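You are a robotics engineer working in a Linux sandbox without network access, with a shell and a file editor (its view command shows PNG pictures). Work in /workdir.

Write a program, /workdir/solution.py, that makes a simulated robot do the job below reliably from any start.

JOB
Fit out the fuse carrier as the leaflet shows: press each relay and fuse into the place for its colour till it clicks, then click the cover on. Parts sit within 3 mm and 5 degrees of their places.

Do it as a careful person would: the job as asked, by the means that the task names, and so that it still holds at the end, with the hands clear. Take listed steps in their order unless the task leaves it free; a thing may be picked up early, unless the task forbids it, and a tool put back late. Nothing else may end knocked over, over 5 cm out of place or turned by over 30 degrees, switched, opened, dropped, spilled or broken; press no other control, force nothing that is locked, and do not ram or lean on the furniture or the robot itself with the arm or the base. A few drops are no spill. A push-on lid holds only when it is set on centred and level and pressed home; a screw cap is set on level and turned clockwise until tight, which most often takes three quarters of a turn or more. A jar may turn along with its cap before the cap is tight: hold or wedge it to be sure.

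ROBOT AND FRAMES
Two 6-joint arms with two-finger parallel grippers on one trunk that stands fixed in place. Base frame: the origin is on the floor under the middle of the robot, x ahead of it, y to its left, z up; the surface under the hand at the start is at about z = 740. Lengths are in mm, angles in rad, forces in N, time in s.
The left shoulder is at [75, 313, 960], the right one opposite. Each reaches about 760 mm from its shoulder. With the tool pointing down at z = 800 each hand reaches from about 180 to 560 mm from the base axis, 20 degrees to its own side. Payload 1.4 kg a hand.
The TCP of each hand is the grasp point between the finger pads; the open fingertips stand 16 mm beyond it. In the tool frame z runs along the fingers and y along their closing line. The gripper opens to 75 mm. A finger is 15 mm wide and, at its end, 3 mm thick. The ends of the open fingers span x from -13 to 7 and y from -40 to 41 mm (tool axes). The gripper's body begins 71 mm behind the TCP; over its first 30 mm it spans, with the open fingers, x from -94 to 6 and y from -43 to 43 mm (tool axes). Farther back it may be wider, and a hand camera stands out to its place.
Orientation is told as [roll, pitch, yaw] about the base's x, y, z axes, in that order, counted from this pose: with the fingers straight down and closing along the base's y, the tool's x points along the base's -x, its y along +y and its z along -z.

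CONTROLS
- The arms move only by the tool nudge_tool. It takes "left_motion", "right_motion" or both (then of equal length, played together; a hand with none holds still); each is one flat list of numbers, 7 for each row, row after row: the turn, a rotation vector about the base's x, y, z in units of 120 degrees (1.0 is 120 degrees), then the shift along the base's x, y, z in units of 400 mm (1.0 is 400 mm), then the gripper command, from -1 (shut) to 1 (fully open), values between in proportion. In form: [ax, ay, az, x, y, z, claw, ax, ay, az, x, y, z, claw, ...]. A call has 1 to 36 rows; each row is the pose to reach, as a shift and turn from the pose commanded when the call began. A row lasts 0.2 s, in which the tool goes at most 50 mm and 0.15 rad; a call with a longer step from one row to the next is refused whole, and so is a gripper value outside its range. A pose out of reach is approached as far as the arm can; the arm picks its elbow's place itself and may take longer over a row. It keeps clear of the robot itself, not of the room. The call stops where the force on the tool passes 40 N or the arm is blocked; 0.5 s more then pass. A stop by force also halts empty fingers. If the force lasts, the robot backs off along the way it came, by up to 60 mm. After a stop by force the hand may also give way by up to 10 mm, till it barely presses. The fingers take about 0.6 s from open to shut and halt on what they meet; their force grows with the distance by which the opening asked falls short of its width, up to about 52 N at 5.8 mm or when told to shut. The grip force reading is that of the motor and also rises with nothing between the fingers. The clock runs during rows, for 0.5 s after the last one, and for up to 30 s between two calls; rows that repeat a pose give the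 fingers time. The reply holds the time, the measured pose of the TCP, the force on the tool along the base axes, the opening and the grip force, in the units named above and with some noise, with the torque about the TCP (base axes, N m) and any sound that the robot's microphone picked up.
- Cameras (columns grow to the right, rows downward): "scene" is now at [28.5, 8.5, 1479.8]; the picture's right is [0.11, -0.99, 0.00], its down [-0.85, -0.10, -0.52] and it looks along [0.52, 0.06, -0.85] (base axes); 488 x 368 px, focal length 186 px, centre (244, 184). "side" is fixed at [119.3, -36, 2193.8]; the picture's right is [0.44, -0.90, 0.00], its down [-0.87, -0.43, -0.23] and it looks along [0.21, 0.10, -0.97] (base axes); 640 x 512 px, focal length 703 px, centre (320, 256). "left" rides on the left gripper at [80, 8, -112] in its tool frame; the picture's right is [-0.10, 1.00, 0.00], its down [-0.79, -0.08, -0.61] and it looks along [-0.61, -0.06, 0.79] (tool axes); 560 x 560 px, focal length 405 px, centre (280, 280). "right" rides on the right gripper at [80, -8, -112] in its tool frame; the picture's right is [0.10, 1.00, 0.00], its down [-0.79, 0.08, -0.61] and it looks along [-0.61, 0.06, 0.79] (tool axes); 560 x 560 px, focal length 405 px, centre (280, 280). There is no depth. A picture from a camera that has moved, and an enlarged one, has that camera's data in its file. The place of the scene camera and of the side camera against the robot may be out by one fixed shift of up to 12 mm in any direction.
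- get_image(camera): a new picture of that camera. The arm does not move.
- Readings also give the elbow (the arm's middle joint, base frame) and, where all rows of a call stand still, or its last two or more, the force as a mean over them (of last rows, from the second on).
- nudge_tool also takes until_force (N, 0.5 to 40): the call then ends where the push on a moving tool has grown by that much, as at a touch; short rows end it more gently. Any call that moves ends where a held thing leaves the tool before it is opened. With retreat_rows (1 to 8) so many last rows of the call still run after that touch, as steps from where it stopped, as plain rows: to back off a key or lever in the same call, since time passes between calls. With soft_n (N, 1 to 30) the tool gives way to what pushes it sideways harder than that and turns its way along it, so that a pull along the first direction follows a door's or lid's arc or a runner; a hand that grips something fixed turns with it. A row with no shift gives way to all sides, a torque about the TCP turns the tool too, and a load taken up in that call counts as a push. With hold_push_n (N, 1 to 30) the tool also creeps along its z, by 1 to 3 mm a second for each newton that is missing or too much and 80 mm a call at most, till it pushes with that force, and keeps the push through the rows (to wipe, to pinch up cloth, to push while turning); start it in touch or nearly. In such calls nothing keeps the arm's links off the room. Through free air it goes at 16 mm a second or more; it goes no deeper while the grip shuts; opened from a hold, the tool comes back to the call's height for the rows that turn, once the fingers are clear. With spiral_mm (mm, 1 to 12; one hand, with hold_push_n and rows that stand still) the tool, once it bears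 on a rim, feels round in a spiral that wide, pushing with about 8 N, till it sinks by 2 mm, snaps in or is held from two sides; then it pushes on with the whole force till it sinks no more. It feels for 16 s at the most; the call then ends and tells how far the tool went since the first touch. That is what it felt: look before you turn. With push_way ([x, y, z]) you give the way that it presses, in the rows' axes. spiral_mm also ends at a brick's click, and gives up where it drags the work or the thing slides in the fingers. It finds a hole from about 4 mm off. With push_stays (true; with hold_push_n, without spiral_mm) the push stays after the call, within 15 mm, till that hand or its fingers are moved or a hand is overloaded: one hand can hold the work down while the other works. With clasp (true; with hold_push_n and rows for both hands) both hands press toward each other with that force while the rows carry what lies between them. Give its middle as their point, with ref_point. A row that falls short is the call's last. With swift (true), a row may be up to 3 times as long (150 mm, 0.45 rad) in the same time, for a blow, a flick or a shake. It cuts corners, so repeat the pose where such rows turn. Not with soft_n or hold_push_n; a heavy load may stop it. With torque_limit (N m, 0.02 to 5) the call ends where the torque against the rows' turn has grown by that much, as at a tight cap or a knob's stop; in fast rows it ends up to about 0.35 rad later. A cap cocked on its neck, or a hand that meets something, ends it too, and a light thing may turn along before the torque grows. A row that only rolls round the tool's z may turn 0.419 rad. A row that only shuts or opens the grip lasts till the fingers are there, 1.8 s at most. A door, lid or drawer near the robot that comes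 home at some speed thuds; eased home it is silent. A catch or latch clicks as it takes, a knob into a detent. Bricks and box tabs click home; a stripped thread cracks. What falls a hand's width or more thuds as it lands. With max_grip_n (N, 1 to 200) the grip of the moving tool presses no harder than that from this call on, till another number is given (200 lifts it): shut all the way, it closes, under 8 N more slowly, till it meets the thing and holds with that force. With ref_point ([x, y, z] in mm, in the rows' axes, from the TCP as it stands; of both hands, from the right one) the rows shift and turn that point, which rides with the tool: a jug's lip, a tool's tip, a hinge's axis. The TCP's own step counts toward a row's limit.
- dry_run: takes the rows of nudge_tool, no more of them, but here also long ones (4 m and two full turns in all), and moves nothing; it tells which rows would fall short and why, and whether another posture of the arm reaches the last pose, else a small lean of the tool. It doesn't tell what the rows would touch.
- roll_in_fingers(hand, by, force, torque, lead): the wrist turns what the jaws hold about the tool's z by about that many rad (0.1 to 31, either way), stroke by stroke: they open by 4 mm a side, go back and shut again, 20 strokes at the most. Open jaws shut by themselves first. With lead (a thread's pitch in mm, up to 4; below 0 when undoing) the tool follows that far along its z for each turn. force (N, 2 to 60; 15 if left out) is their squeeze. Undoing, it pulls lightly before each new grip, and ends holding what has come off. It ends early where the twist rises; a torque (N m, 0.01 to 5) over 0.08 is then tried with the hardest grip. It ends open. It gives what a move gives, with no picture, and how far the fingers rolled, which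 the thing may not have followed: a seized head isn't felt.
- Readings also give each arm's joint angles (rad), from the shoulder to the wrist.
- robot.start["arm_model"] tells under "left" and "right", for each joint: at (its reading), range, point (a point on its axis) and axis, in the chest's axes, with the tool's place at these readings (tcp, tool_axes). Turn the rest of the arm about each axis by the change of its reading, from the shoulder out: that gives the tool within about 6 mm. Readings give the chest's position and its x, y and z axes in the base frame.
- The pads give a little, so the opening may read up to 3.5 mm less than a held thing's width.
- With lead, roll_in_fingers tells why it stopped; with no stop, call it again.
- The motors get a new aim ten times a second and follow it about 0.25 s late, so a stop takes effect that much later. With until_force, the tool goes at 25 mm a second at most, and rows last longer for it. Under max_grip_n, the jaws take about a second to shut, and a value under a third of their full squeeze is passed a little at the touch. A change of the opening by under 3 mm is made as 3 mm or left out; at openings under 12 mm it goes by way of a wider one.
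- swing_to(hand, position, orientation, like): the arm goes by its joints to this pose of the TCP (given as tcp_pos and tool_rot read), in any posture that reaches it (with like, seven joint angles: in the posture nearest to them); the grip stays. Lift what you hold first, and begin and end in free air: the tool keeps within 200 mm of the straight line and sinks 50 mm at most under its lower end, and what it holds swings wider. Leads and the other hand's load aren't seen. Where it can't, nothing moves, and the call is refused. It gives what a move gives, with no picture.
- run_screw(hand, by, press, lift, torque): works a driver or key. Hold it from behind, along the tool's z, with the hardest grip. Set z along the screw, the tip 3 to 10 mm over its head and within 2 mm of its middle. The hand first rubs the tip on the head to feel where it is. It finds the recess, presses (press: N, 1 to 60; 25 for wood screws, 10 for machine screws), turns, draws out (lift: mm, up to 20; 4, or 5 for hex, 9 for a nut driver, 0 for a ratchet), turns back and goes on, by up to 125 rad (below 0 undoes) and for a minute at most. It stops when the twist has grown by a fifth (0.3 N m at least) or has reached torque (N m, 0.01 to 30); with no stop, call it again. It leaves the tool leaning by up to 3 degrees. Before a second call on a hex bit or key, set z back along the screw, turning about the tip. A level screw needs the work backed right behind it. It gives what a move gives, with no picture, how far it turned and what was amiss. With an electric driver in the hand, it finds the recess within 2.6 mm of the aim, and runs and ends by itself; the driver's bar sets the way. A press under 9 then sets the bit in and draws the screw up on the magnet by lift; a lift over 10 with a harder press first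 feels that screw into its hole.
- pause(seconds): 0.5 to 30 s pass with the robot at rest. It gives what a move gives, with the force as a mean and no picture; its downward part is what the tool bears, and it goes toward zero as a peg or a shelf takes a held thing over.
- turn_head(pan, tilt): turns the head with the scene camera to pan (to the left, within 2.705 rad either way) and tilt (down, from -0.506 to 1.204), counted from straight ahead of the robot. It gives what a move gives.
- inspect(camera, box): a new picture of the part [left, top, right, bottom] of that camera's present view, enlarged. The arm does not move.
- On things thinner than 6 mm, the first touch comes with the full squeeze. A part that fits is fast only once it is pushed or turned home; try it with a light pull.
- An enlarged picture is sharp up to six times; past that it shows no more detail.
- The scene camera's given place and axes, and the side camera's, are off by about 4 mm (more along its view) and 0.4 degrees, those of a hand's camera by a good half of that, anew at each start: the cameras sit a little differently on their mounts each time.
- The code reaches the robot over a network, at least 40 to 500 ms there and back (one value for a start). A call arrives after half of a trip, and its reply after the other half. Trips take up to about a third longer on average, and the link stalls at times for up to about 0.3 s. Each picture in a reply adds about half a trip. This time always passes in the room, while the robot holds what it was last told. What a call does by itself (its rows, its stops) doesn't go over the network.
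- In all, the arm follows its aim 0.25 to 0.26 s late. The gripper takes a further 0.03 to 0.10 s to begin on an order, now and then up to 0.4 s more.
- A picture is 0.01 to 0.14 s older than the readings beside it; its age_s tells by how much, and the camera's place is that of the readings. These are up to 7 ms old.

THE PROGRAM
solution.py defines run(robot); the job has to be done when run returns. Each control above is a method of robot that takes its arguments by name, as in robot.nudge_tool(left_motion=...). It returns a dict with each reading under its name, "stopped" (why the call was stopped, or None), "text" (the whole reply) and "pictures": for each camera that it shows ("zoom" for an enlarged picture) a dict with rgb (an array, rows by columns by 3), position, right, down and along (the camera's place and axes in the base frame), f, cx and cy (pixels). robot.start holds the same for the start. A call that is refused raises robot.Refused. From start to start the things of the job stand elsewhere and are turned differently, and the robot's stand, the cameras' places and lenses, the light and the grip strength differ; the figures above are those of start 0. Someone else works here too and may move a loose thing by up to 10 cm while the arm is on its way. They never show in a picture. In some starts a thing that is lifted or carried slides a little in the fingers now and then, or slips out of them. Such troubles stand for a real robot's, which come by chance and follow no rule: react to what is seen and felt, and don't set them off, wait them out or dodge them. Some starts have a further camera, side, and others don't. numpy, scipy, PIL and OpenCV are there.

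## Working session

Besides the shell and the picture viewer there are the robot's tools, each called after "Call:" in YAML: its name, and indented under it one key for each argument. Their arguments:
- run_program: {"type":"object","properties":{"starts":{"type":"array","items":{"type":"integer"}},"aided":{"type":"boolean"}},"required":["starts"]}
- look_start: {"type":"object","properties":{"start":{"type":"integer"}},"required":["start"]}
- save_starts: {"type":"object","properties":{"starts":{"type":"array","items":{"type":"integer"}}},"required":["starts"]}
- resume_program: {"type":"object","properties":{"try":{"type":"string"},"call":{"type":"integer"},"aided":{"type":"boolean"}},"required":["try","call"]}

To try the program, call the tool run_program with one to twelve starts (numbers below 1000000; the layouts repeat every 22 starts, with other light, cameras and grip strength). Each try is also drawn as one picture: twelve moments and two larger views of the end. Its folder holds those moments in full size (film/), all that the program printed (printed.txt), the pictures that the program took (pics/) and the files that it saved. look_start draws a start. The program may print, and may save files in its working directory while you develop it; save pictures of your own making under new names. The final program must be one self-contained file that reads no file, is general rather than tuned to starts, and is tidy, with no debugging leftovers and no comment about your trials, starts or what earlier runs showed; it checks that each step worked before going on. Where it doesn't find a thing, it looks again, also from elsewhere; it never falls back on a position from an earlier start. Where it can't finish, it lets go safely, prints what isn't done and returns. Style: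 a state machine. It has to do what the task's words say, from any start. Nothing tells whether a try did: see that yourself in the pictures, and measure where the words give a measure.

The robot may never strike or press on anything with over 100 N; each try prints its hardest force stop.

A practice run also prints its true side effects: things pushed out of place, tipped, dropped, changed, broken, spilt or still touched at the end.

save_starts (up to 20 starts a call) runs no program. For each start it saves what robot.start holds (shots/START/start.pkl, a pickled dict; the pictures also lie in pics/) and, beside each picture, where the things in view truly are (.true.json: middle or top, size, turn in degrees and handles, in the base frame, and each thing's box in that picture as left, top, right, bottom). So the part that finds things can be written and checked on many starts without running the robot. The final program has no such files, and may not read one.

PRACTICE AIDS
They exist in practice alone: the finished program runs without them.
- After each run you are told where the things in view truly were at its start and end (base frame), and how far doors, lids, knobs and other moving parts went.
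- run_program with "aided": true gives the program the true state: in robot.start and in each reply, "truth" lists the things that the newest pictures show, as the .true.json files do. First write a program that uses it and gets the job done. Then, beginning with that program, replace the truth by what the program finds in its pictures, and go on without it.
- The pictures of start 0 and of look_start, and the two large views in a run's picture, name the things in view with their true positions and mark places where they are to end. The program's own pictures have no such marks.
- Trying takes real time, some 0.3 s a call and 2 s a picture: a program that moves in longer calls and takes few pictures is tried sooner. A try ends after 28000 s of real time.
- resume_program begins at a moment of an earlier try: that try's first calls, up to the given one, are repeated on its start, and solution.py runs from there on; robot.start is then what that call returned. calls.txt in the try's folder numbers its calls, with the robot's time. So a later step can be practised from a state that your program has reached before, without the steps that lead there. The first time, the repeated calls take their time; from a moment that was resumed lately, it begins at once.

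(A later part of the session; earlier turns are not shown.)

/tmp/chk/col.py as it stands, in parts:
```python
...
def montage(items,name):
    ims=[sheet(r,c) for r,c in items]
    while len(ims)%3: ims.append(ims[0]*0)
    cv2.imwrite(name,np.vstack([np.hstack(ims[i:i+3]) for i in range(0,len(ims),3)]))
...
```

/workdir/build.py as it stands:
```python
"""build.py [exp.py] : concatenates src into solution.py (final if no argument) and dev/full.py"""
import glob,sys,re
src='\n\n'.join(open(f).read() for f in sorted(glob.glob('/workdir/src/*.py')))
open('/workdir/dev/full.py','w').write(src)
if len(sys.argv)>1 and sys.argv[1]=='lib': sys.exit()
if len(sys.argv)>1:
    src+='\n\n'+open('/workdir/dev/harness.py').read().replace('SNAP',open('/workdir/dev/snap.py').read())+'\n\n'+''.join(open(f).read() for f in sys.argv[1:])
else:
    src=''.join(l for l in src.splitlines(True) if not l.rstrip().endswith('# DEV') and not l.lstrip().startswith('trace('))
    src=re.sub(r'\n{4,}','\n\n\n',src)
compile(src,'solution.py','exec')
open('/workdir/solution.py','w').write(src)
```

View /tmp/a.png

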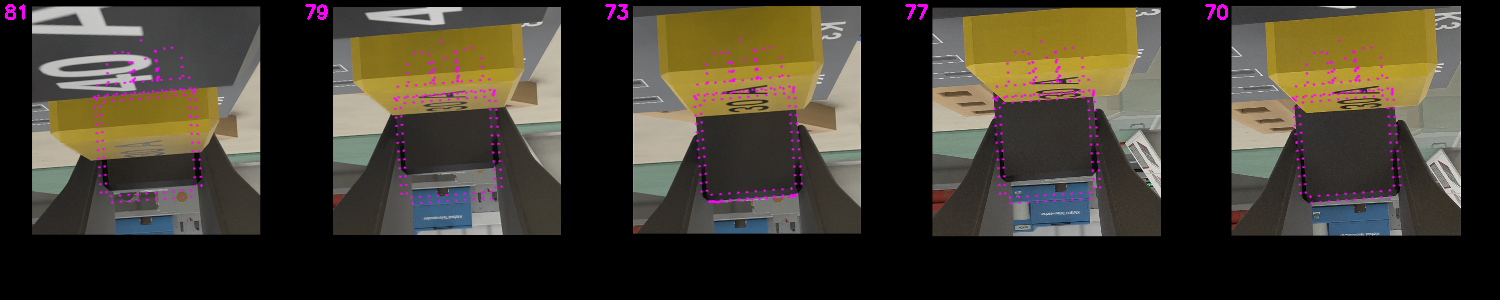

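```bash
cd /workdir && for r in 035 043 060 065; do echo $r set-ins $(cat runs/${r}_*/log.txt | grep -c "STATE SET_IN") landings $(cat runs/${r}_*/log.txt | grep -c "  landed"); done; python build.py && python dev/lint.py; grep -c "trace\|DEV" solution.py; cp solution.py /tmp/final_066.py; rm -rf /tmp/src_066; cp -r src /tmp/src_066
```

```text
035 set-ins 115 landings 99
043 set-ins 82 landings 102
060 set-ins 29 landings 39
065 set-ins 41 landings 45
unused: []
attrs never read: set()
2727 lines; [(120, 0), (125, 0), (130, 0), (135, 0), (140, 0)]
[]
0
```

Call:
run_program:
  starts: [176,11]

```text
start 176: the program ran to its end; ended at 1506 s after 965 calls; force stops 1, the hardest at 40 N; side effects: none; picture: runs/066_start176/film.png
truly, at the start (base frame, mm): blade fuse middle [445.0, 295.0, 751.0], turned 104.0 degrees; blade fuse middle [477.0, 526.0, 744.0], turned 159.0 degrees; blade fuse middle [332.0, 5.0, 744.0], turned 164.0 degrees; blade fuse middle [349.0, 92.0, 744.0], turned -167.0 degrees; blade fuse middle [269.0, 159.0, 744.0], turned -129.0 degrees; blade fuse middle [545.0, 375.0, 744.0], turned -118.0 degrees; blade fuse middle [594.0, 163.0, 744.0], turned 179.0 degrees; blade fuse middle [502.0, 310.0, 750.0], turned 17.0 degrees; relay middle [464.0, -360.0, 752.0], turned 56.0 degrees; relay middle [549.0, -68.0, 752.0], turned 77.0 degrees; relay middle [381.0, -81.0, 752.0], turned -24.0 degrees; relay middle [617.0, 99.0, 752.0], turned 123.0 degrees; fuse cover middle [733.0, -187.0, 773.0], turned 15.0 degrees; fuse rack middle [380.0, 396.0, 750.0], turned -76.0 degrees; relay rack middle [487.0, -164.0, 750.0], turned -76.0 degrees
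truly, at the end (base frame, mm): blade fuse middle [456.0, 94.0, 785.0], turned 104.0 degrees; blade fuse middle [429.0, 202.0, 785.0], turned 104.0 degrees; blade fuse middle [435.0, 175.0, 785.0], turned -76.0 degrees; blade fuse middle [463.0, 67.0, 785.0], turned -76.0 degrees; blade fuse middle [449.0, 121.0, 785.0], turned 104.0 degrees; blade fuse middle [422.0, 230.0, 785.0], turned 104.0 degrees; blade fuse middle [443.0, 148.0, 785.0], turned -76.0 degrees; blade fuse middle [470.0, 40.0, 785.0], turned -76.0 degrees; relay middle [504.0, 121.0, 789.0], turned 104.0 degrees; relay middle [490.0, 175.0, 789.0], turned 104.0 degrees; relay middle [476.0, 229.0, 789.0], turned -75.0 degrees; relay middle [518.0, 67.0, 789.0], turned -76.0 degrees; fuse cover middle [471.0, 141.0, 806.0], turned 105.0 degrees; fuse rack middle [380.0, 396.0, 750.0], turned -76.0 degrees
Done: all relays and fuses and the cover are home.

start 11: the program ran to its end; ended at 1569 s after 1089 calls; force stops 0; side effects: none; picture: runs/066_start11/film.png
truly, at the start (base frame, mm): blade fuse middle [264.0, 271.0, 744.0], turned 112.0 degrees; blade fuse middle [337.0, 360.0, 744.0], turned 62.0 degrees; blade fuse middle [342.0, 292.0, 744.0], turned -23.0 degrees; blade fuse middle [509.0, 437.0, 744.0], turned -144.0 degrees; blade fuse middle [586.0, 164.0, 744.0], turned 148.0 degrees; blade fuse middle [342.0, 161.0, 744.0], turned -143.0 degrees; blade fuse middle [590.0, 103.0, 744.0], turned -40.0 degrees; blade fuse middle [627.0, 31.0, 744.0], turned 110.0 degrees; relay middle [407.0, -281.0, 752.0], turned -173.0 degrees; relay middle [336.0, -164.0, 752.0], turned -101.0 degrees; relay middle [501.0, -160.0, 754.0], turned -11.0 degrees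; relay middle [576.0, -152.0, 755.0], turned 72.0 degrees; fuse cover middle [697.0, -327.0, 773.0], turned 47.0 degrees; fuse rack middle [456.0, 278.0, 750.0], turned -84.0 degrees; relay rack middle [484.0, -293.0, 750.0], turned -84.0 degrees
truly, at the end (base frame, mm): blade fuse middle [489.0, -33.0, 785.0], turned 96.0 degrees; blade fuse middle [477.0, 79.0, 785.0], turned 96.0 degrees; blade fuse middle [480.0, 51.0, 785.0], turned 96.0 degrees; blade fuse middle [483.0, 23.0, 785.0], turned -84.0 degrees; blade fuse middle [486.0, -5.0, 785.0], turned 96.0 degrees; blade fuse middle [474.0, 107.0, 785.0], turned 96.0 degrees; blade fuse middle [493.0, -60.0, 785.0], turned -84.0 degrees; blade fuse middle [496.0, -88.0, 785.0], turned 96.0 degrees; relay middle [528.0, 99.0, 789.0], turned 97.0 degrees; relay middle [534.0, 43.0, 789.0], turned 96.0 degrees; relay middle [540.0, -13.0, 789.0], turned 96.0 degrees; relay middle [547.0, -68.0, 789.0], turned -83.0 degrees; fuse cover middle [510.0, 12.0, 806.0], turned 96.0 degrees
Done: all relays and fuses and the cover are home.
Setbacks on the way: K2: stopped in row 5 (left hand): the held thing left the tool; the commanded pose is now the measured one; K2: the part isn't in its place.
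```

Call:
run_program:
  starts: [177,178,179,180,181,182,183,184,185,186,187]

```text
start 177: the program ran to its end; ended at 1861 s after 1018 calls; force stops 0; side effects: none; picture: runs/067_start177/film.png
truly, at the start (base frame, mm): blade fuse middle [392.0, 106.0, 744.0], turned 13.0 degrees; blade fuse middle [228.0, 147.0, 744.0], turned 1.0 degrees; blade fuse middle [622.0, 140.0, 744.0], turned 83.0 degrees; blade fuse middle [493.0, 127.0, 749.0], turned 94.0 degrees; blade fuse middle [604.0, 347.0, 744.0], turned 148.0 degrees; blade fuse middle [582.0, 221.0, 744.0], turned 167.0 degrees; blade fuse middle [378.0, 378.0, 744.0], turned 175.0 degrees; blade fuse middle [382.0, 29.0, 744.0], turned 162.0 degrees; relay middle [636.0, -53.0, 752.0], turned 152.0 degrees; relay middle [321.0, -326.0, 752.0], turned 86.0 degrees; relay middle [288.0, -185.0, 752.0], turned -61.0 degrees; relay middle [418.0, -341.0, 752.0], turned 54.0 degrees; fuse cover middle [652.0, -286.0, 773.0], turned -1.0 degrees; fuse rack middle [472.0, 235.0, 750.0], turned -86.0 degrees; relay rack middle [477.0, -336.0, 750.0], turned -86.0 degrees
truly, at the end (base frame, mm): blade fuse middle [483.0, 63.0, 785.0], turned -86.0 degrees; blade fuse middle [485.0, 35.0, 785.0], turned 94.0 degrees; blade fuse middle [487.0, 7.0, 785.0], turned 94.0 degrees; blade fuse middle [495.0, -105.0, 785.0], turned 94.0 degrees; blade fuse middle [491.0, -49.0, 785.0], turned -86.0 degrees; blade fuse middle [493.0, -77.0, 785.0], turned 94.0 degrees; blade fuse middle [489.0, -21.0, 785.0], turned 94.0 degrees; blade fuse middle [497.0, -133.0, 785.0], turned 94.0 degrees; relay middle [545.0, -59.0, 789.0], turned -86.0 degrees; relay middle [541.0,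 -3.0, 789.0], turned 94.0 degrees; relay middle [537.0, 53.0, 789.0], turned 94.0 degrees; relay middle [548.0, -115.0, 789.0], turned -86.0 degrees; fuse cover middle [516.0, -33.0, 806.0], turned 94.0 degrees
Done: all relays and fuses and the cover are home.
Setbacks on the way: K1: no clear path.

start 178: the program ran to its end; ended at 2032 s after 1124 calls; force stops 0; side effects: none; picture: runs/067_start178/film.png
truly, at the start (base frame, mm): blade fuse middle [557.0, 598.0, 744.0], turned -22.0 degrees; blade fuse middle [229.0, 336.0, 744.0], turned -147.0 degrees; blade fuse middle [569.0, 384.0, 744.0], turned -17.0 degrees; blade fuse middle [341.0, 358.0, 744.0], turned 71.0 degrees; blade fuse middle [589.0, 296.0, 744.0], turned 93.0 degrees; blade fuse middle [569.0, 491.0, 744.0], turned -158.0 degrees; blade fuse middle [415.0, 335.0, 750.0], turned 85.0 degrees; blade fuse middle [290.0, 169.0, 744.0], turned 12.0 degrees; relay middle [255.0, -121.0, 752.0], turned 146.0 degrees; relay middle [557.0, -70.0, 752.0], turned -85.0 degrees; relay middle [346.0, 112.0, 752.0], turned -92.0 degrees; relay middle [598.0, 161.0, 752.0], turned 155.0 degrees; fuse cover middle [702.0, -185.0, 773.0], turned -179.0 degrees; fuse rack middle [424.0, 459.0, 750.0], turned -85.0 degrees; relay rack middle [444.0, -111.0, 750.0], turned -85.0 degrees
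truly, at the end (base frame, mm): blade fuse middle [453.0, 149.0, 785.0], turned -85.0 degrees; blade fuse middle [458.0, 93.0, 785.0], turned -85.0 degrees; blade fuse middle [445.0, 232.0, 785.0], turned -85.0 degrees; blade fuse middle [448.0, 204.0, 785.0], turned -85.0 degrees; blade fuse middle [450.0, 176.0, 785.0], turned 95.0 degrees; blade fuse middle [439.0, 288.0, 785.0], turned -85.0 degrees; blade fuse middle [456.0, 121.0, 785.0], turned -85.0 degrees; blade fuse middle [442.0, 260.0, 785.0], turned 95.0 degrees; relay middle [504.0, 168.0, 789.0], turned 96.0 degrees; relay middle [499.0, 223.0, 789.0], turned 96.0 degrees; relay middle [493.0, 279.0, 789.0], turned 96.0 degrees; relay middle [509.0, 112.0, 789.0], turned 95.0 degrees; fuse cover middle [475.0, 193.0, 806.0], turned -84.0 degrees; fuse rack middle [424.0, 459.0, 750.0], turned -85.0 degrees
Done: all relays and fuses and the cover are home.
Setbacks on the way: F5: the thing is out of reach; K1: the fingers don't get down round the thing.

start 179: the program ran to its end; ended at 1569 s after 971 calls; force stops 1, the hardest at 40 N; side effects: none; picture: runs/067_start179/film.png
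truly, at the start (base frame, mm): blade fuse middle [366.0, 216.0, 747.0], turned -167.0 degrees; blade fuse middle [261.0, 152.0, 744.0], turned -121.0 degrees; blade fuse middle [550.0, 166.0, 748.0], turned 13.0 degrees; blade fuse middle [289.0, 394.0, 744.0], turned -10.0 degrees; blade fuse middle [348.0, 154.0, 744.0], turned 86.0 degrees; blade fuse middle [295.0, 253.0, 744.0], turned 172.0 degrees; blade fuse middle [559.0, 278.0, 744.0], turned 20.0 degrees; blade fuse middle [498.0, 494.0, 744.0], turned -55.0 degrees; relay middle [320.0, -3.0, 752.0], turned -71.0 degrees; relay middle [392.0, -215.0, 752.0], turned 170.0 degrees; relay middle [751.0, -75.0, 752.0], turned 108.0 degrees; relay middle [319.0, 84.0, 752.0], turned 72.0 degrees; fuse cover middle [692.0, -224.0, 773.0], turned 173.0 degrees; fuse rack middle [390.0, 385.0, 750.0], turned -77.0 degrees; relay rack middle [479.0, -179.0, 750.0], turned -77.0 degrees; leaflet middle [752.0, 238.0, 873.0], turned -83.0 degrees
truly, at the end (base frame, mm): blade fuse middle [457.0, 80.0, 785.0], turned -77.0 degrees; blade fuse middle [469.0, 26.0, 785.0], turned -77.0 degrees; blade fuse middle [439.0, 162.0, 785.0], turned -77.0 degrees; blade fuse middle [463.0, 53.0, 785.0], turned -77.0 degrees; blade fuse middle [451.0, 107.0, 785.0], turned 103.0 degrees; blade fuse middle [426.0, 217.0, 785.0], turned -77.0 degrees; blade fuse middle [445.0, 135.0, 785.0], turned 103.0 degrees; blade fuse middle [432.0, 189.0, 785.0], turned -77.0 degrees; relay middle [481.0, 215.0, 789.0], turned 102.0 degrees; relay middle [493.0, 160.0, 789.0], turned 103.0 degrees; relay middle [505.0, 105.0, 789.0], turned -77.0 degrees; relay middle [518.0, 51.0, 789.0], turned 102.0 degrees; fuse cover middle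 [473.0, 127.0, 806.0], turned -77.0 degrees; fuse rack middle [390.0, 385.0, 750.0], turned -77.0 degrees
Done: all relays and fuses and the cover are home.
Setbacks on the way: K4: stopped in row 6 (left hand): the force on the tool passed its limit at 40 N (the readings are from after the stop); the commanded pose is now the measured one.

start 180: the program ran to its end; ended at 1499 s after 982 calls; force stops 0; side effects: none; picture: runs/067_start180/film.png
truly, at the start (base frame, mm): blade fuse middle [599.0, 259.0, 744.0], turned 83.0 degrees; blade fuse middle [324.0, 180.0, 744.0], turned 88.0 degrees; blade fuse middle [582.0, 92.0, 744.0], turned -162.0 degrees; blade fuse middle [366.0, 127.0, 744.0], turned -102.0 degrees; blade fuse middle [344.0, 22.0, 744.0], turned -103.0 degrees; blade fuse middle [611.0, 5.0, 744.0], turned -68.0 degrees; blade fuse middle [383.0, 207.0, 744.0], turned 105.0 degrees; blade fuse middle [442.0, 180.0, 749.0], turned 92.0 degrees; relay middle [393.0, -70.0, 752.0], turned 9.0 degrees; relay middle [382.0, -284.0, 752.0], turned -143.0 degrees; relay middle [322.0, -408.0, 752.0], turned -95.0 degrees; relay middle [256.0, -164.0, 752.0], turned 16.0 degrees; fuse cover middle [634.0, -397.0, 773.0], turned -115.0 degrees; relay rack middle [445.0, -284.0, 750.0], turned -88.0 degrees; fuse rack middle [460.0, 287.0, 750.0], turned -88.0 degrees
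truly, at the end (base frame, mm): blade fuse middle [465.0, 115.0, 785.0], turned 92.0 degrees; blade fuse middle [466.0, 87.0, 785.0], turned 92.0 degrees; blade fuse middle [467.0, 59.0, 785.0], turned -88.0 degrees; blade fuse middle [468.0, 31.0, 785.0], turned 92.0 degrees; blade fuse middle [469.0, 3.0, 785.0], turned -88.0 degrees; blade fuse middle [470.0, -25.0, 785.0], turned -88.0 degrees; blade fuse middle [471.0, -53.0, 785.0], turned 92.0 degrees; blade fuse middle [472.0, -81.0, 785.0], turned 92.0 degrees; relay middle [521.0, -9.0, 789.0], turned 92.0 degrees; relay middle [520.0, 47.0, 789.0], turned 92.0 degrees; relay middle [518.0, 103.0, 789.0], turned 92.0 degrees; relay middle [524.0, -65.0, 789.0], turned 93.0 degrees; fuse cover middle [494.0, 18.0, 806.0], turned -88.0 degrees; relay rack middle [445.0, -284.0, 750.0], turned -88.0 degrees
Done: all relays and fuses and the cover are home.
Setbacks on the way: K3: the thing isn't where it was.

start 181: the program ran to its end; ended at 1751 s after 1047 calls; force stops 0; side effects: none; picture: runs/067_start181/film.png
truly, at the start (base frame, mm): blade fuse middle [507.0, 133.0, 744.0], turned -13.0 degrees; blade fuse middle [571.0, 396.0, 744.0], turned 55.0 degrees; blade fuse middle [374.0, 69.0, 744.0], turned 119.0 degrees; blade fuse middle [706.0, 290.0, 744.0], turned 153.0 degrees; blade fuse middle [632.0, 198.0, 744.0], turned -133.0 degrees; blade fuse middle [638.0, -63.0, 744.0], turned 174.0 degrees; blade fuse middle [398.0, -58.0, 744.0], turned 49.0 degrees; blade fuse middle [588.0, -31.0, 744.0], turned -73.0 degrees; relay middle [287.0, -47.0, 752.0], turned 131.0 degrees; relay middle [313.0, -373.0, 752.0], turned -1.0 degrees; relay middle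 [618.0, -121.0, 752.0], turned 39.0 degrees; relay middle [321.0, -294.0, 752.0], turned 136.0 degrees; fuse cover middle [580.0, -384.0, 773.0], turned 78.0 degrees; relay rack middle [401.0, -334.0, 750.0], turned -96.0 degrees; fuse rack middle [500.0, 228.0, 750.0], turned -96.0 degrees
truly, at the end (base frame, mm): blade fuse middle [464.0, -82.0, 785.0], turned 84.0 degrees; blade fuse middle [458.0, -138.0, 785.0], turned 84.0 degrees; blade fuse middle [474.0, 1.0, 785.0], turned -96.0 degrees; blade fuse middle [461.0, -110.0, 785.0], turned 84.0 degrees; blade fuse middle [467.0, -54.0, 785.0], turned -96.0 degrees; blade fuse middle [479.0, 57.0, 785.0], turned -96.0 degrees; blade fuse middle [470.0, -26.0, 785.0], turned -96.0 degrees; blade fuse middle [477.0, 29.0, 785.0], turned 84.0 degrees; relay middle [531.0, 37.0, 789.0], turned 83.0 degrees; relay middle [524.0, -18.0, 789.0], turned 84.0 degrees; relay middle [518.0, -74.0, 789.0], turned 84.0 degrees; relay middle [512.0, -130.0, 789.0], turned 84.0 degrees; fuse cover middle [494.0, -43.0, 806.0], turned 83.0 degrees; relay rack middle [401.0, -334.0, 750.0], turned -96.0 degrees
Done: all relays and fuses and the cover are home.
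Setbacks on the way: K2: the thing isn't where it was; F4: the part has slid in the fingers.

start 182: the program ran to its end; ended at 1972 s after 1202 calls; force stops 0; side effects: none; picture: runs/067_start182/film.png
truly, at the start (base frame, mm): blade fuse middle [434.0, 239.0, 744.0], turned -59.0 degrees; blade fuse middle [706.0, -13.0, 744.0], turned 169.0 degrees; blade fuse middle [489.0, 59.0, 744.0], turned 163.0 degrees; blade fuse middle [404.0, 72.0, 744.0], turned 62.0 degrees; blade fuse middle [654.0, -158.0, 744.0], turned -88.0 degrees; blade fuse middle [523.0, 107.0, 746.0], turned 123.0 degrees; blade fuse middle [367.0, -16.0, 744.0], turned -44.0 degrees; blade fuse middle [721.0, 88.0, 744.0], turned 82.0 degrees; relay middle [328.0, -381.0, 752.0], turned 93.0 degrees; relay middle [376.0, -116.0, 752.0], turned -33.0 degrees; relay middle [337.0, -166.0, 752.0], turned 87.0 degrees; relay middle [612.0, -221.0, 754.0], turned 78.0 degrees; fuse cover middle [602.0, -482.0, 773.0], turned -119.0 degrees; fuse rack middle [584.0, 191.0, 750.0], turned -101.0 degrees; relay rack middle [438.0, -360.0, 750.0], turned -101.0 degrees
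truly, at the end (base frame, mm): blade fuse middle [549.0, 23.0, 785.0], turned 79.0 degrees; blade fuse middle [510.0, -169.0, 785.0], turned -101.0 degrees; blade fuse middle [538.0, -32.0, 785.0], turned -101.0 degrees; blade fuse middle [532.0, -59.0, 785.0], turned 79.0 degrees; blade fuse middle [527.0, -87.0, 785.0], turned 79.0 degrees; blade fuse middle [522.0, -114.0, 785.0], turned 79.0 degrees; blade fuse middle [516.0, -142.0, 785.0], turned 79.0 degrees; blade fuse middle [544.0, -4.0, 785.0], turned -101.0 degrees; relay middle [576.0, -111.0, 789.0], turned 78.0 degrees; relay middle [588.0, -56.0, 789.0], turned 78.0 degrees; relay middle [598.0, -1.0, 789.0], turned 80.0 degrees; relay middle [565.0, -166.0, 789.0], turned 78.0 degrees; fuse cover middle [555.0, -78.0, 806.0], turned -101.0 degrees; relay rack middle [438.0, -360.0, 750.0], turned -101.0 degrees
Done: all relays and fuses and the cover are home.
Setbacks on the way: K4: the thing isn't where it was; K4: the thing's pose stays unclear; K4: the thing is out of reach.

start 183: the program ran to its end; ended at 1560 s after 1026 calls; force stops 0; side effects: none; picture: runs/067_start183/film.png
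truly, at the start (base frame, mm): blade fuse middle [452.0, 407.0, 744.0], turned -173.0 degrees; blade fuse middle [677.0, -6.0, 744.0], turned 114.0 degrees; blade fuse middle [337.0, -24.0, 744.0], turned -176.0 degrees; blade fuse middle [505.0, 281.0, 744.0], turned -60.0 degrees; blade fuse middle [574.0, 191.0, 744.0], turned 88.0 degrees; blade fuse middle [306.0, 152.0, 744.0], turned 144.0 degrees; blade fuse middle [290.0, 276.0, 744.0], turned -164.0 degrees; blade fuse middle [584.0, 254.0, 744.0], turned 17.0 degrees; relay middle [393.0, -22.0, 752.0], turned 21.0 degrees; relay middle [393.0, -204.0, 752.0], turned -106.0 degrees; relay middle [644.0, -182.0, 752.0], turned 31.0 degrees; relay middle [393.0, 95.0, 752.0], turned 101.0 degrees; fuse cover middle [744.0, -341.0, 773.0], turned -53.0 degrees; fuse rack middle [441.0, 238.0, 750.0], turned -75.0 degrees; relay rack middle [546.0, -309.0, 750.0], turned -75.0 degrees
truly, at the end (base frame, mm): blade fuse middle [513.0, -51.0, 785.0], turned 105.0 degrees; blade fuse middle [527.0, -105.0, 785.0], turned 105.0 degrees; blade fuse middle [492.0, 30.0, 785.0], turned 105.0 degrees; blade fuse middle [499.0, 3.0, 785.0], turned 105.0 degrees; blade fuse middle [506.0, -24.0, 785.0], turned 105.0 degrees; blade fuse middle [478.0, 84.0, 785.0], turned 105.0 degrees; blade fuse middle [521.0, -78.0, 785.0], turned 105.0 degrees; blade fuse middle [485.0, 57.0, 785.0], turned 105.0 degrees; relay middle [532.0, 84.0, 789.0], turned 105.0 degrees; relay middle [547.0, 30.0, 789.0], turned 105.0 degrees; relay middle [561.0, -24.0, 789.0], turned 105.0 degrees; relay middle [574.0, -79.0, 789.0], turned 105.0 degrees; fuse cover middle [528.0, -4.0, 806.0], turned -75.0 degrees
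Done: all relays and fuses and the cover are home.
Setbacks on the way: cover: the part has caught beside its place; cover: the part isn't in its place.

start 184: the program ran to its end; ended at 1760 s after 1167 calls; force stops 0; side effects: none; picture: runs/067_start184/film.png
truly, at the start (base frame, mm): blade fuse middle [540.0, 125.0, 744.0], turned 178.0 degrees; blade fuse middle [706.0, 217.0, 744.0], turned -25.0 degrees; blade fuse middle [700.0, 147.0, 744.0], turned -33.0 degrees; blade fuse middle [425.0, 263.0, 744.0], turned 113.0 degrees; blade fuse middle [389.0, -24.0, 744.0], turned -162.0 degrees; blade fuse middle [523.0, 377.0, 744.0], turned 121.0 degrees; blade fuse middle [638.0, -15.0, 747.0], turned -8.0 degrees; blade fuse middle [432.0, 53.0, 744.0], turned -114.0 degrees; relay middle [401.0, -171.0, 752.0], turned -160.0 degrees; relay middle [360.0, -422.0, 752.0], turned -127.0 degrees; relay middle [480.0, -212.0, 755.0], turned -135.0 degrees; relay middle [529.0, -498.0, 752.0], turned 177.0 degrees; fuse cover middle [649.0, -355.0, 773.0], turned -7.0 degrees; relay rack middle [442.0, -337.0, 750.0], turned -98.0 degrees; fuse rack middle [559.0, 222.0, 750.0], turned -98.0 degrees
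truly, at the end (base frame, mm): blade fuse middle [513.0, -87.0, 785.0], turned 82.0 degrees; blade fuse middle [505.0, -142.0, 785.0], turned 82.0 degrees; blade fuse middle [526.0, -4.0, 785.0], turned 82.0 degrees; blade fuse middle [521.0, -31.0, 785.0], turned 82.0 degrees; blade fuse middle [518.0, -59.0, 785.0], turned 82.0 degrees; blade fuse middle [533.0, 52.0, 785.0], turned 82.0 degrees; blade fuse middle [509.0, -115.0, 785.0], turned 82.0 degrees; blade fuse middle [530.0, 24.0, 785.0], turned 82.0 degrees; relay middle [583.0, 30.0, 789.0], turned 82.0 degrees; relay middle [576.0, -25.0, 789.0], turned 81.0 degrees; relay middle [568.0, -81.0, 789.0], turned -98.0 degrees; relay middle [559.0, -136.0, 789.0], turned 81.0 degrees; fuse cover middle [545.0, -49.0, 806.0], turned 82.0 degrees; relay rack middle [442.0, -337.0, 750.0], turned -98.0 degrees
Done: all relays and fuses and the cover are home.
Setbacks on the way: K4: the thing isn't where it was; cover: stopped in row 4 (right hand): the held thing left the tool; the commanded pose is now the measured one; cover: the part isn't in its place.

start 185: the program ran to its end; ended at 1548 s after 1039 calls; force stops 0; side effects: none; picture: runs/067_start185/film.png
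truly, at the start (base frame, mm): blade fuse middle [567.0, 358.0, 744.0], turned 116.0 degrees; blade fuse middle [633.0, 272.0, 744.0], turned 71.0 degrees; blade fuse middle [366.0, 115.0, 744.0], turned -52.0 degrees; blade fuse middle [594.0, 210.0, 744.0], turned 108.0 degrees; blade fuse middle [652.0, 129.0, 744.0], turned -119.0 degrees; blade fuse middle [293.0, 202.0, 744.0], turned 124.0 degrees; blade fuse middle [358.0, 198.0, 744.0], turned -75.0 degrees; blade fuse middle [644.0, 0.0, 744.0], turned -55.0 degrees; relay middle [261.0, -246.0, 752.0], turned -163.0 degrees; relay middle [336.0, -75.0, 752.0], turned 156.0 degrees; relay middle [277.0, -360.0, 752.0], turned -123.0 degrees; relay middle [327.0, -8.0, 752.0], turned 92.0 degrees; fuse cover middle [623.0, -414.0, 773.0], turned 159.0 degrees; relay rack middle [408.0, -344.0, 750.0], turned -96.0 degrees; fuse rack middle [505.0, 219.0, 750.0], turned -96.0 degrees
truly, at the end (base frame, mm): blade fuse middle [485.0, 48.0, 785.0], turned -96.0 degrees; blade fuse middle [463.0, -147.0, 785.0], turned 84.0 degrees; blade fuse middle [479.0, -8.0, 785.0], turned -96.0 degrees; blade fuse middle [466.0, -119.0, 785.0], turned -96.0 degrees; blade fuse middle [473.0, -63.0, 785.0], turned 84.0 degrees; blade fuse middle [470.0, -91.0, 785.0], turned 84.0 degrees; blade fuse middle [476.0, -36.0, 785.0], turned 84.0 degrees; blade fuse middle [482.0, 20.0, 785.0], turned 84.0 degrees; relay middle [524.0, -83.0, 789.0], turned -96.0 degrees; relay middle [530.0, -28.0, 789.0], turned -96.0 degrees; relay middle [536.0, 28.0, 789.0], turned 83.0 degrees; relay middle [518.0, -139.0, 789.0], turned 84.0 degrees; fuse cover middle [500.0, -52.0, 806.0], turned -96.0 degrees; relay rack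 middle [408.0, -344.0, 750.0], turned -96.0 degrees
Done: all relays and fuses and the cover are home.
Setbacks on the way: K1: the taking hand doesn't make out the part; K3: the taking hand doesn't make out the part.

start 186: the program ran to its end; ended at 1335 s after 873 calls; force stops 0; side effects: none; picture: runs/067_start186/film.png
truly, at the start (base frame, mm): blade fuse middle [389.0, 332.0, 744.0], turned -157.0 degrees; blade fuse middle [382.0, 94.0, 744.0], turned -68.0 degrees; blade fuse middle [556.0, 465.0, 744.0], turned -96.0 degrees; blade fuse middle [305.0, 311.0, 744.0], turned -91.0 degrees; blade fuse middle [438.0, -9.0, 744.0], turned 107.0 degrees; blade fuse middle [453.0, 114.0, 744.0], turned 139.0 degrees; blade fuse middle [466.0, 204.0, 744.0], turned -170.0 degrees; blade fuse middle [570.0, 224.0, 750.0], turned 88.0 degrees; relay middle [484.0, 58.0, 754.0], turned -94.0 degrees; relay middle [358.0, -90.0, 752.0], turned -169.0 degrees; relay middle [366.0, -223.0, 752.0], turned 149.0 degrees; relay middle [475.0, -406.0, 752.0], turned 148.0 degrees; fuse cover middle [764.0, -322.0, 773.0], turned 20.0 degrees; fuse rack middle [551.0, 337.0, 750.0], turned -92.0 degrees; relay rack middle [501.0, -232.0, 750.0], turned -92.0 degrees
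truly, at the end (base frame, mm): blade fuse middle [546.0, 165.0, 785.0], turned -92.0 degrees; blade fuse middle [545.0, 137.0, 785.0], turned -92.0 degrees; blade fuse middle [544.0, 109.0, 785.0], turned 88.0 degrees; blade fuse middle [544.0, 81.0, 785.0], turned 89.0 degrees; blade fuse middle [543.0, 53.0, 785.0], turned -92.0 degrees; blade fuse middle [542.0, 25.0, 785.0], turned 88.0 degrees; blade fuse middle [541.0, -3.0, 785.0], turned -92.0 degrees; blade fuse middle [541.0, -31.0, 785.0], turned 89.0 degrees; relay middle [598.0, 149.0, 789.0], turned -91.0 degrees; relay middle [597.0, 93.0, 789.0], turned -91.0 degrees; relay middle [596.0, 38.0, 789.0], turned 89.0 degrees; relay middle [594.0, -18.0, 789.0], turned 89.0 degrees; fuse cover middle [569.0, 66.0, 806.0], turned 89.0 degrees
Done: all relays and fuses and the cover are home.
Setbacks on the way: K1: the part has slid in the fingers.

start 187: the program ran to its end; ended at 1605 s after 986 calls; force stops 1, the hardest at 40 N; side effects: none; picture: runs/067_start187/film.png
truly, at the start (base frame, mm): blade fuse middle [264.0, 271.0, 744.0], turned 112.0 degrees; blade fuse middle [337.0, 360.0, 744.0], turned 62.0 degrees; blade fuse middle [342.0, 292.0, 744.0], turned -23.0 degrees; blade fuse middle [509.0, 437.0, 744.0], turned -144.0 degrees; blade fuse middle [586.0, 164.0, 744.0], turned 148.0 degrees; blade fuse middle [342.0, 161.0, 744.0], turned -143.0 degrees; blade fuse middle [590.0, 103.0, 744.0], turned -40.0 degrees; blade fuse middle [627.0, 31.0, 744.0], turned 110.0 degrees; relay middle [407.0, -281.0, 752.0], turned -173.0 degrees; relay middle [336.0, -164.0, 752.0], turned -101.0 degrees; relay middle [501.0, -160.0, 754.0], turned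 -11.0 degrees; relay middle [576.0, -152.0, 755.0], turned 72.0 degrees; fuse cover middle [697.0, -327.0, 773.0], turned 47.0 degrees; fuse rack middle [456.0, 278.0, 750.0], turned -84.0 degrees; relay rack middle [484.0, -293.0, 750.0], turned -84.0 degrees
truly, at the end (base frame, mm): blade fuse middle [489.0, -33.0, 785.0], turned -84.0 degrees; blade fuse middle [477.0, 79.0, 785.0], turned 96.0 degrees; blade fuse middle [480.0, 51.0, 785.0], turned 96.0 degrees; blade fuse middle [483.0, 23.0, 785.0], turned -84.0 degrees; blade fuse middle [486.0, -5.0, 785.0], turned 96.0 degrees; blade fuse middle [474.0, 107.0, 785.0], turned 96.0 degrees; blade fuse middle [492.0, -60.0, 785.0], turned -84.0 degrees; blade fuse middle [496.0, -88.0, 785.0], turned 96.0 degrees; relay middle [528.0, 99.0, 789.0], turned 96.0 degrees; relay middle [534.0, 43.0, 789.0], turned 97.0 degrees; relay middle [540.0, -13.0, 789.0], turned 96.0 degrees; relay middle [546.0, -68.0, 789.0], turned 96.0 degrees; fuse cover middle [510.0, 12.0, 806.0], turned 96.0 degrees
Done: all relays and fuses and the cover are home.
Setbacks on the way: F6: the thing isn't where it was.
```

```bash
cd /workdir && cmp solution.py /tmp/final_066.py && echo same && wc -l solution.py && ls && cat /tmp/chk/m.py && cat /tmp/chk/m62.py | head -30 && cat /tmp/chk/col.py
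```

```text
same
2726 solution.py
build.py
dev
log.txt
moves.pkl
pics
runs
shots
solution.py
src
start0
v
import numpy as np
D={
122:([(483,10,-95),(465,-185,85),(478,-46,-95),(475,-74,-95),(472,-102,-95),(470,-130,85),(467,-158,-95),(480,-18,85)],[(524,-121,84),(529,-65,85),(534,-9,85),(519,-176,85)],(500,-90,85)),
123:([(464,86,104),(478,31,104),(444,167,-76),(451,140,104),(457,113,-76),(431,221,-76),(471,58,-76),(438,194,104)],[(512,112,-76),(499,166,104),(485,221,104),(526,58,103)],(479,133,-76)),
124:([(496,-37,79),(490,-64,79),(484,-92,-101),(478,-119,79),(473,-147,79),(468,-174,79),(462,-202,79),(457,-229,79)],[(522,-171,78),(534,-116,79),(545,-61,79),(511,-226,79)],(501,-138,79)),
125:([(442,271,99),(473,77,-81),(451,215,-81),(455,188,-81),(460,160,99),(464,132,-81),(469,105,-81),(446,243,-81)],[(514,155,99),(505,210,99),(496,265,99),(523,99,99)],(483,178,99)),
126:([(518,-16,89),(520,96,89),(519,68,89),(519,40,-91),(518,12,-91),(520,124,-91),(517,-44,-91),(516,-72,89)],[(571,-3,89),(572,53,89),(573,109,89),(569,-59,89)],(544,26,89)),
127:([(469,-7,78),(462,-34,78),(457,-61,78),(433,-171,78),(445,-116,78),(439,-143,-102),(451,-89,78),(428,-198,78)],[(517,-31,-102),(506,-86,77),(494,-141,77),(482,-196,77)],(473,-108,-102)),
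128:([(478,86,91),(478,58,91),(479,30,-89),(481,-82,-89),(480,-26,91),(480,-54,91),(479,2,91),(482,-110,91)],[(533,-39,-89),(532,17,91),(531,73,92),(534,-95,-89)],(505,-12,91)),
129:([(460,95,-84),(466,40,-84),(451,179,96),(463,68,96),(457,123,-84),(444,235,96),(454,151,96),(447,207,-84)],[(511,115,-84),(505,171,97),(498,227,97),(517,60,97)],(481,140,-83)),
130:([(510,14,-80),(520,-41,-80),(494,97,100),(500,69,100),(505,42,100),(484,152,100),(515,-13,100),(489,125,100)],[(559,38,101),(549,93,-80),(539,148,100),(569,-17,101)],(527,60,100)),
131:([(505,-65,81),(497,-120,-99),(518,19,81),(501,-92,81),(509,-37,81),(526,74,-99),(514,-9,-99),(522,46,-99)],[(560,-59,-99),(568,-3,81),(576,52,81),(551,-114,81)],(537,-27,-98)),
132:([(456,94,104),(428,202,-76),(435,175,-76),(443,148,-76),(450,121,104),(421,229,-76),(463,67,-76),(470,40,-76)],[(504,121,-75),(490,175,-76),(476,229,104),(518,66,104)],(471,141,105)),
}
import sys; sys.path.insert(0,'/workdir'); import solution as S
P=np.vstack([np.array(S.FUSE_PLACES)[:,:2],np.array(S.RELAY_PLACES)[:,:2],[[0,0]]])
def check(s,f,r,c):
    X=np.array(f+r+[c],float); best=None
    for h in (0,180):
        a=np.radians(c[2]+h); R=np.array([[np.cos(a),-np.sin(a)],[np.sin(a),np.cos(a)]])
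        L=(X[:,:2]-c[:2])@R
        idx=[np.linalg.norm(P[:8]-l,axis=1).argmin() for l in L[:8]]+[8+np.linalg.norm(P[8:12]-l,axis=1).argmin() for l in L[8:12]]+[12]
        A=P[idx]-P[idx].mean(0); B=X[:,:2]-X[:,:2].mean(0)
        t=np.arctan2((A[:,0]*B[:,1]-A[:,1]*B[:,0]).sum(),(A*B).sum()); R=np.array([[np.cos(t),-np.sin(t)],[np.sin(t),np.cos(t)]])
        e=np.linalg.norm(A@R.T-B,axis=1).max(); d=np.abs((X[:,2]-np.degrees(t)+90)%180-90).max()
        if best is None or e<best[0]: best=(e,d,len(set(idx)))
    print(s,'worst offset %.1f mm, worst turn %.1f deg, distinct places %d'%best)
if __name__=='__main__':
    for s,v in D.items(): check(s,*v)
from m import *
N={
166:([(483,10,-95),(464,-185,-95),(478,-46,85),(475,-74,85),(473,-102,85),(470,-130,85),(467,-158,-95),(480,-18,85)],[(524,-121,85),(529,-65,85),(534,-9,-95),(519,-176,-95)],(500,-90,85)),
167:([(464,86,-76),(478,31,-76),(444,167,104),(451,140,104),(457,113,-76),(431,222,104),(471,58,-76),(438,194,-76)],[(512,112,104),(499,167,104),(485,221,104),(526,58,104)],(479,133,-76)),
168:([(468,-174,79),(456,-229,79),(484,-92,79),(478,-119,-101),(473,-147,79),(496,-37,79),(462,-201,79),(490,-64,-101)],[(522,-171,79),(534,-115,78),(545,-61,79),(511,-226,79)],(501,-138,79)),
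169:([(441,270,99),(473,77,99),(451,215,-81),(469,105,-81),(460,160,99),(464,132,-81),(455,188,-81),(446,243,-81)],[(496,265,99),(505,210,-81),(514,155,99),(523,99,99)],(483,178,99)),
170:([(518,-16,-91),(520,96,-91),(519,68,89),(519,40,89),(518,12,-91),(521,124,-91),(517,-44,89),(516,-72,-91)],[(571,-3,-91),(572,53,88),(573,109,89),(569,-59,90)],(544,26,89)),
171:([(469,-7,78),(427,-198,-102),(457,-61,78),(433,-171,78),(445,-116,78),(439,-144,78),(451,-89,78),(463,-34,-102)],[(517,-31,78),(506,-86,78),(494,-140,-102),(482,-195,78)],(473,-108,-102)),
172:([(478,86,91),(481,-110,-89),(479,30,-89),(481,-82,91),(480,-26,91),(481,-54,-89),(479,2,91),(478,58,-89)],[(533,-39,91),(532,17,92),(531,73,-88),(534,-95,91)],(505,-12,91)),
173:([(460,96,-84),(466,40,96),(450,179,-84),(463,68,96),(457,123,-84),(444,235,-84),(454,151,96),(447,207,-84)],[(511,116,-84),(505,171,96),(498,227,97),(517,60,96)],(481,140,-83)),
174:([(510,14,-80),(519,-41,100),(494,97,100),(500,70,-80),(504,42,100),(484,152,100),(515,-13,-80),(489,125,-80)],[(559,38,101),(549,93,-79),(539,148,101),(569,-17,101)],(527,60,100)),
175:([(505,-65,81),(497,-120,-99),(518,19,81),(501,-92,81),(509,-37,81),(526,74,-99),(514,-9,81),(522,46,-99)],[(560,-59,-99),(568,-3,-98),(575,52,81),(551,-114,81)],(537,-27,-98)),
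176:([(456,94,-76),(429,202,-76),(435,175,-76),(463,67,-76),(449,121,104),(421,230,-76),(442,148,-76),(470,40,-76)],[(476,229,105),(490,175,104),(504,121,104),(518,66,-76)],(471,141,104)),
}
COL='green yellow red orange blue green orange yellow black yellow black blue'.split()
def colours(f,r,c):
    X=np.array(f+r,float)
    for h in (0,180):
        a=np.radians(c[2]+h); R=np.array([[np.cos(a),-np.sin(a)],[np.sin(a),np.cos(a)]]); L=(X[:,:2]-c[:2])@R
        if L[8,1]>0: return [COL[np.linalg.norm(P[:12]-l,axis=1).argmin()] for l in L]
if __name__=='__main__':
  for s,v in N.items():
    check(s,*v); print('    each part in a place of the same colour as in the checked run of this layout:',colours(*v)==colours(*D[s-44]))
import sys,glob,json,os,cv2,numpy as np
def sheet(run,c):
    fs=sorted(glob.glob(f'/workdir/runs/{run}/pics/*.json'),key=lambda f:int(os.path.basename(f).split('_')[0]))
    fs=[f for f in fs if 'true' not in f]
    n=[int(os.path.basename(f).split('_')[0]) for f in fs]
    kinds=[os.path.basename(f).split('_')[1][:-5] for f in fs]
    # the survey that follows the review: 12 zooms in a row, then a wide head picture
    k=[i for i in range(len(fs)) if kinds[i]=='scene'][-1]
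    a=np.radians(c[2]%180); ex=-np.array([np.cos(a),np.sin(a),0]); ey=np.array([ex[1],-ex[0],0])
    u,v=np.meshgrid(np.arange(-135,135,.5),np.arange(-75,65,.5))
    X=np.array([c[0],c[1],800])+u[...,None]*ex+v[...,None]*ey
    out=np.zeros(u.shape+(3,),np.uint8); i=k
    while i<len(fs) and n[i]-n[k]==i-k:
        j=json.load(open(fs[i])); im=cv2.imread(fs[i][:-4]+'png'); d=X-j['position']; z=d@j['along']
        px=(j['cx']-.5+j['f']*(d@j['right'])/z).astype('f4'); py=(j['cy']-.5+j['f']*(d@j['down'])/z).astype('f4')
        ok=(px>0)&(py>0)&(px<im.shape[1]-1)&(py<im.shape[0]-1)
        out[ok]=cv2.remap(im,px,py,cv2.INTER_CUBIC)[ok]; i+=1
    cv2.putText(out,run[-3:],(4,20),0,.7,(255,255,255),2); return out
def montage(items,name):
    ims=[sheet(r,c) for r,c in items]
    while len(ims)%3: ims.append(ims[0]*0)
    cv2.imwrite(name,np.vstack([np.hstack(ims[i:i+3]) for i in range(0,len(ims),3)]))
if __name__=='__main__':
    from m import D
    montage([(f'047_start{s}',v[2]) for s,v in D.items()],'/workdir/v/colours_047.png')
```

```bash
cd /workdir && ls -d */067* */066* 2>/dev/null; d=$(ls -d */067*177* | head -1); ls -R $d | head -40; cat $d/printed.txt
```

```text
runs/066_start11
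runs/066_start176
runs/067_start177
runs/067_start178
runs/067_start179
runs/067_start180
runs/067_start181
runs/067_start182
runs/067_start183
runs/067_start184
runs/067_start185
runs/067_start186
runs/067_start187
runs/067_start177:
calls.txt
film
film.png
pics
printed.txt
solution.py

runs/067_start177/film:
00_0s.png
01_59s.png
02_145s.png
03_239s.png
04_375s.png
05_556s.png
06_808s.png
07_960s.png
08_1109s.png
09_1324s.png
10_1618s.png
11_1861s.png

runs/067_start177/pics:
000_left.json
000_left.png
000_right.json
000_right.png
000_scene.json
000_scene.png
000_side.json
000_side.png
008_scene.json
008_scene.png
009_scene.json
009_scene.png
010_zoom.json
010_zoom.png
011_zoom.json
011_zoom.png
012_zoom.json
Done: all relays and fuses and the cover are home.
Setbacks on the way: K1: no clear path.
```

```bash
cd /tmp/chk && python -c "
import col
C={177:(516,-33,94),178:(475,193,-84),179:(473,127,-77),180:(494,18,-88),181:(494,-43,83),182:(555,-78,-101),183:(528,-4,-75),184:(545,-49,82),185:(500,-52,-96),186:(569,66,89),187:(510,12,96)}
col.montage([(f'067_start{s}',c) for s,c in C.items()],'/workdir/v/colours_067.png')
"; cd /workdir; for s in 177 178 179 180 181 182 183 184 185 186 187; do echo "== $s"; cat runs/067_start$s/printed.txt; done
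```

```text
== 177
Done: all relays and fuses and the cover are home.
Setbacks on the way: K1: no clear path.
== 178
Done: all relays and fuses and the cover are home.
Setbacks on the way: F5: the thing is out of reach; K1: the fingers don't get down round the thing.
== 179
Done: all relays and fuses and the cover are home.
Setbacks on the way: K4: stopped in row 6 (left hand): the force on the tool passed its limit at 40 N (the readings are from after the stop); the commanded pose is now the measured one.
== 180
Done: all relays and fuses and the cover are home.
Setbacks on the way: K3: the thing isn't where it was.
== 181
Done: all relays and fuses and the cover are home.
Setbacks on the way: K2: the thing isn't where it was; F4: the part has slid in the fingers.
== 182
Done: all relays and fuses and the cover are home.
Setbacks on the way: K4: the thing isn't where it was; K4: the thing's pose stays unclear; K4: the thing is out of reach.
== 183
Done: all relays and fuses and the cover are home.
Setbacks on the way: cover: the part has caught beside its place; cover: the part isn't in its place.
== 184
Done: all relays and fuses and the cover are home.
Setbacks on the way: K4: the thing isn't where it was; cover: stopped in row 4 (right hand): the held thing left the tool; the commanded pose is now the measured one; cover: the part isn't in its place.
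== 185
Done: all relays and fuses and the cover are home.
Setbacks on the way: K1: the taking hand doesn't make out the part; K3: the taking hand doesn't make out the part.
== 186
Done: all relays and fuses and the cover are home.
Setbacks on the way: K1: the part has slid in the fingers.
== 187
Done: all relays and fuses and the cover are home.
Setbacks on the way: F6: the thing isn't where it was.
```

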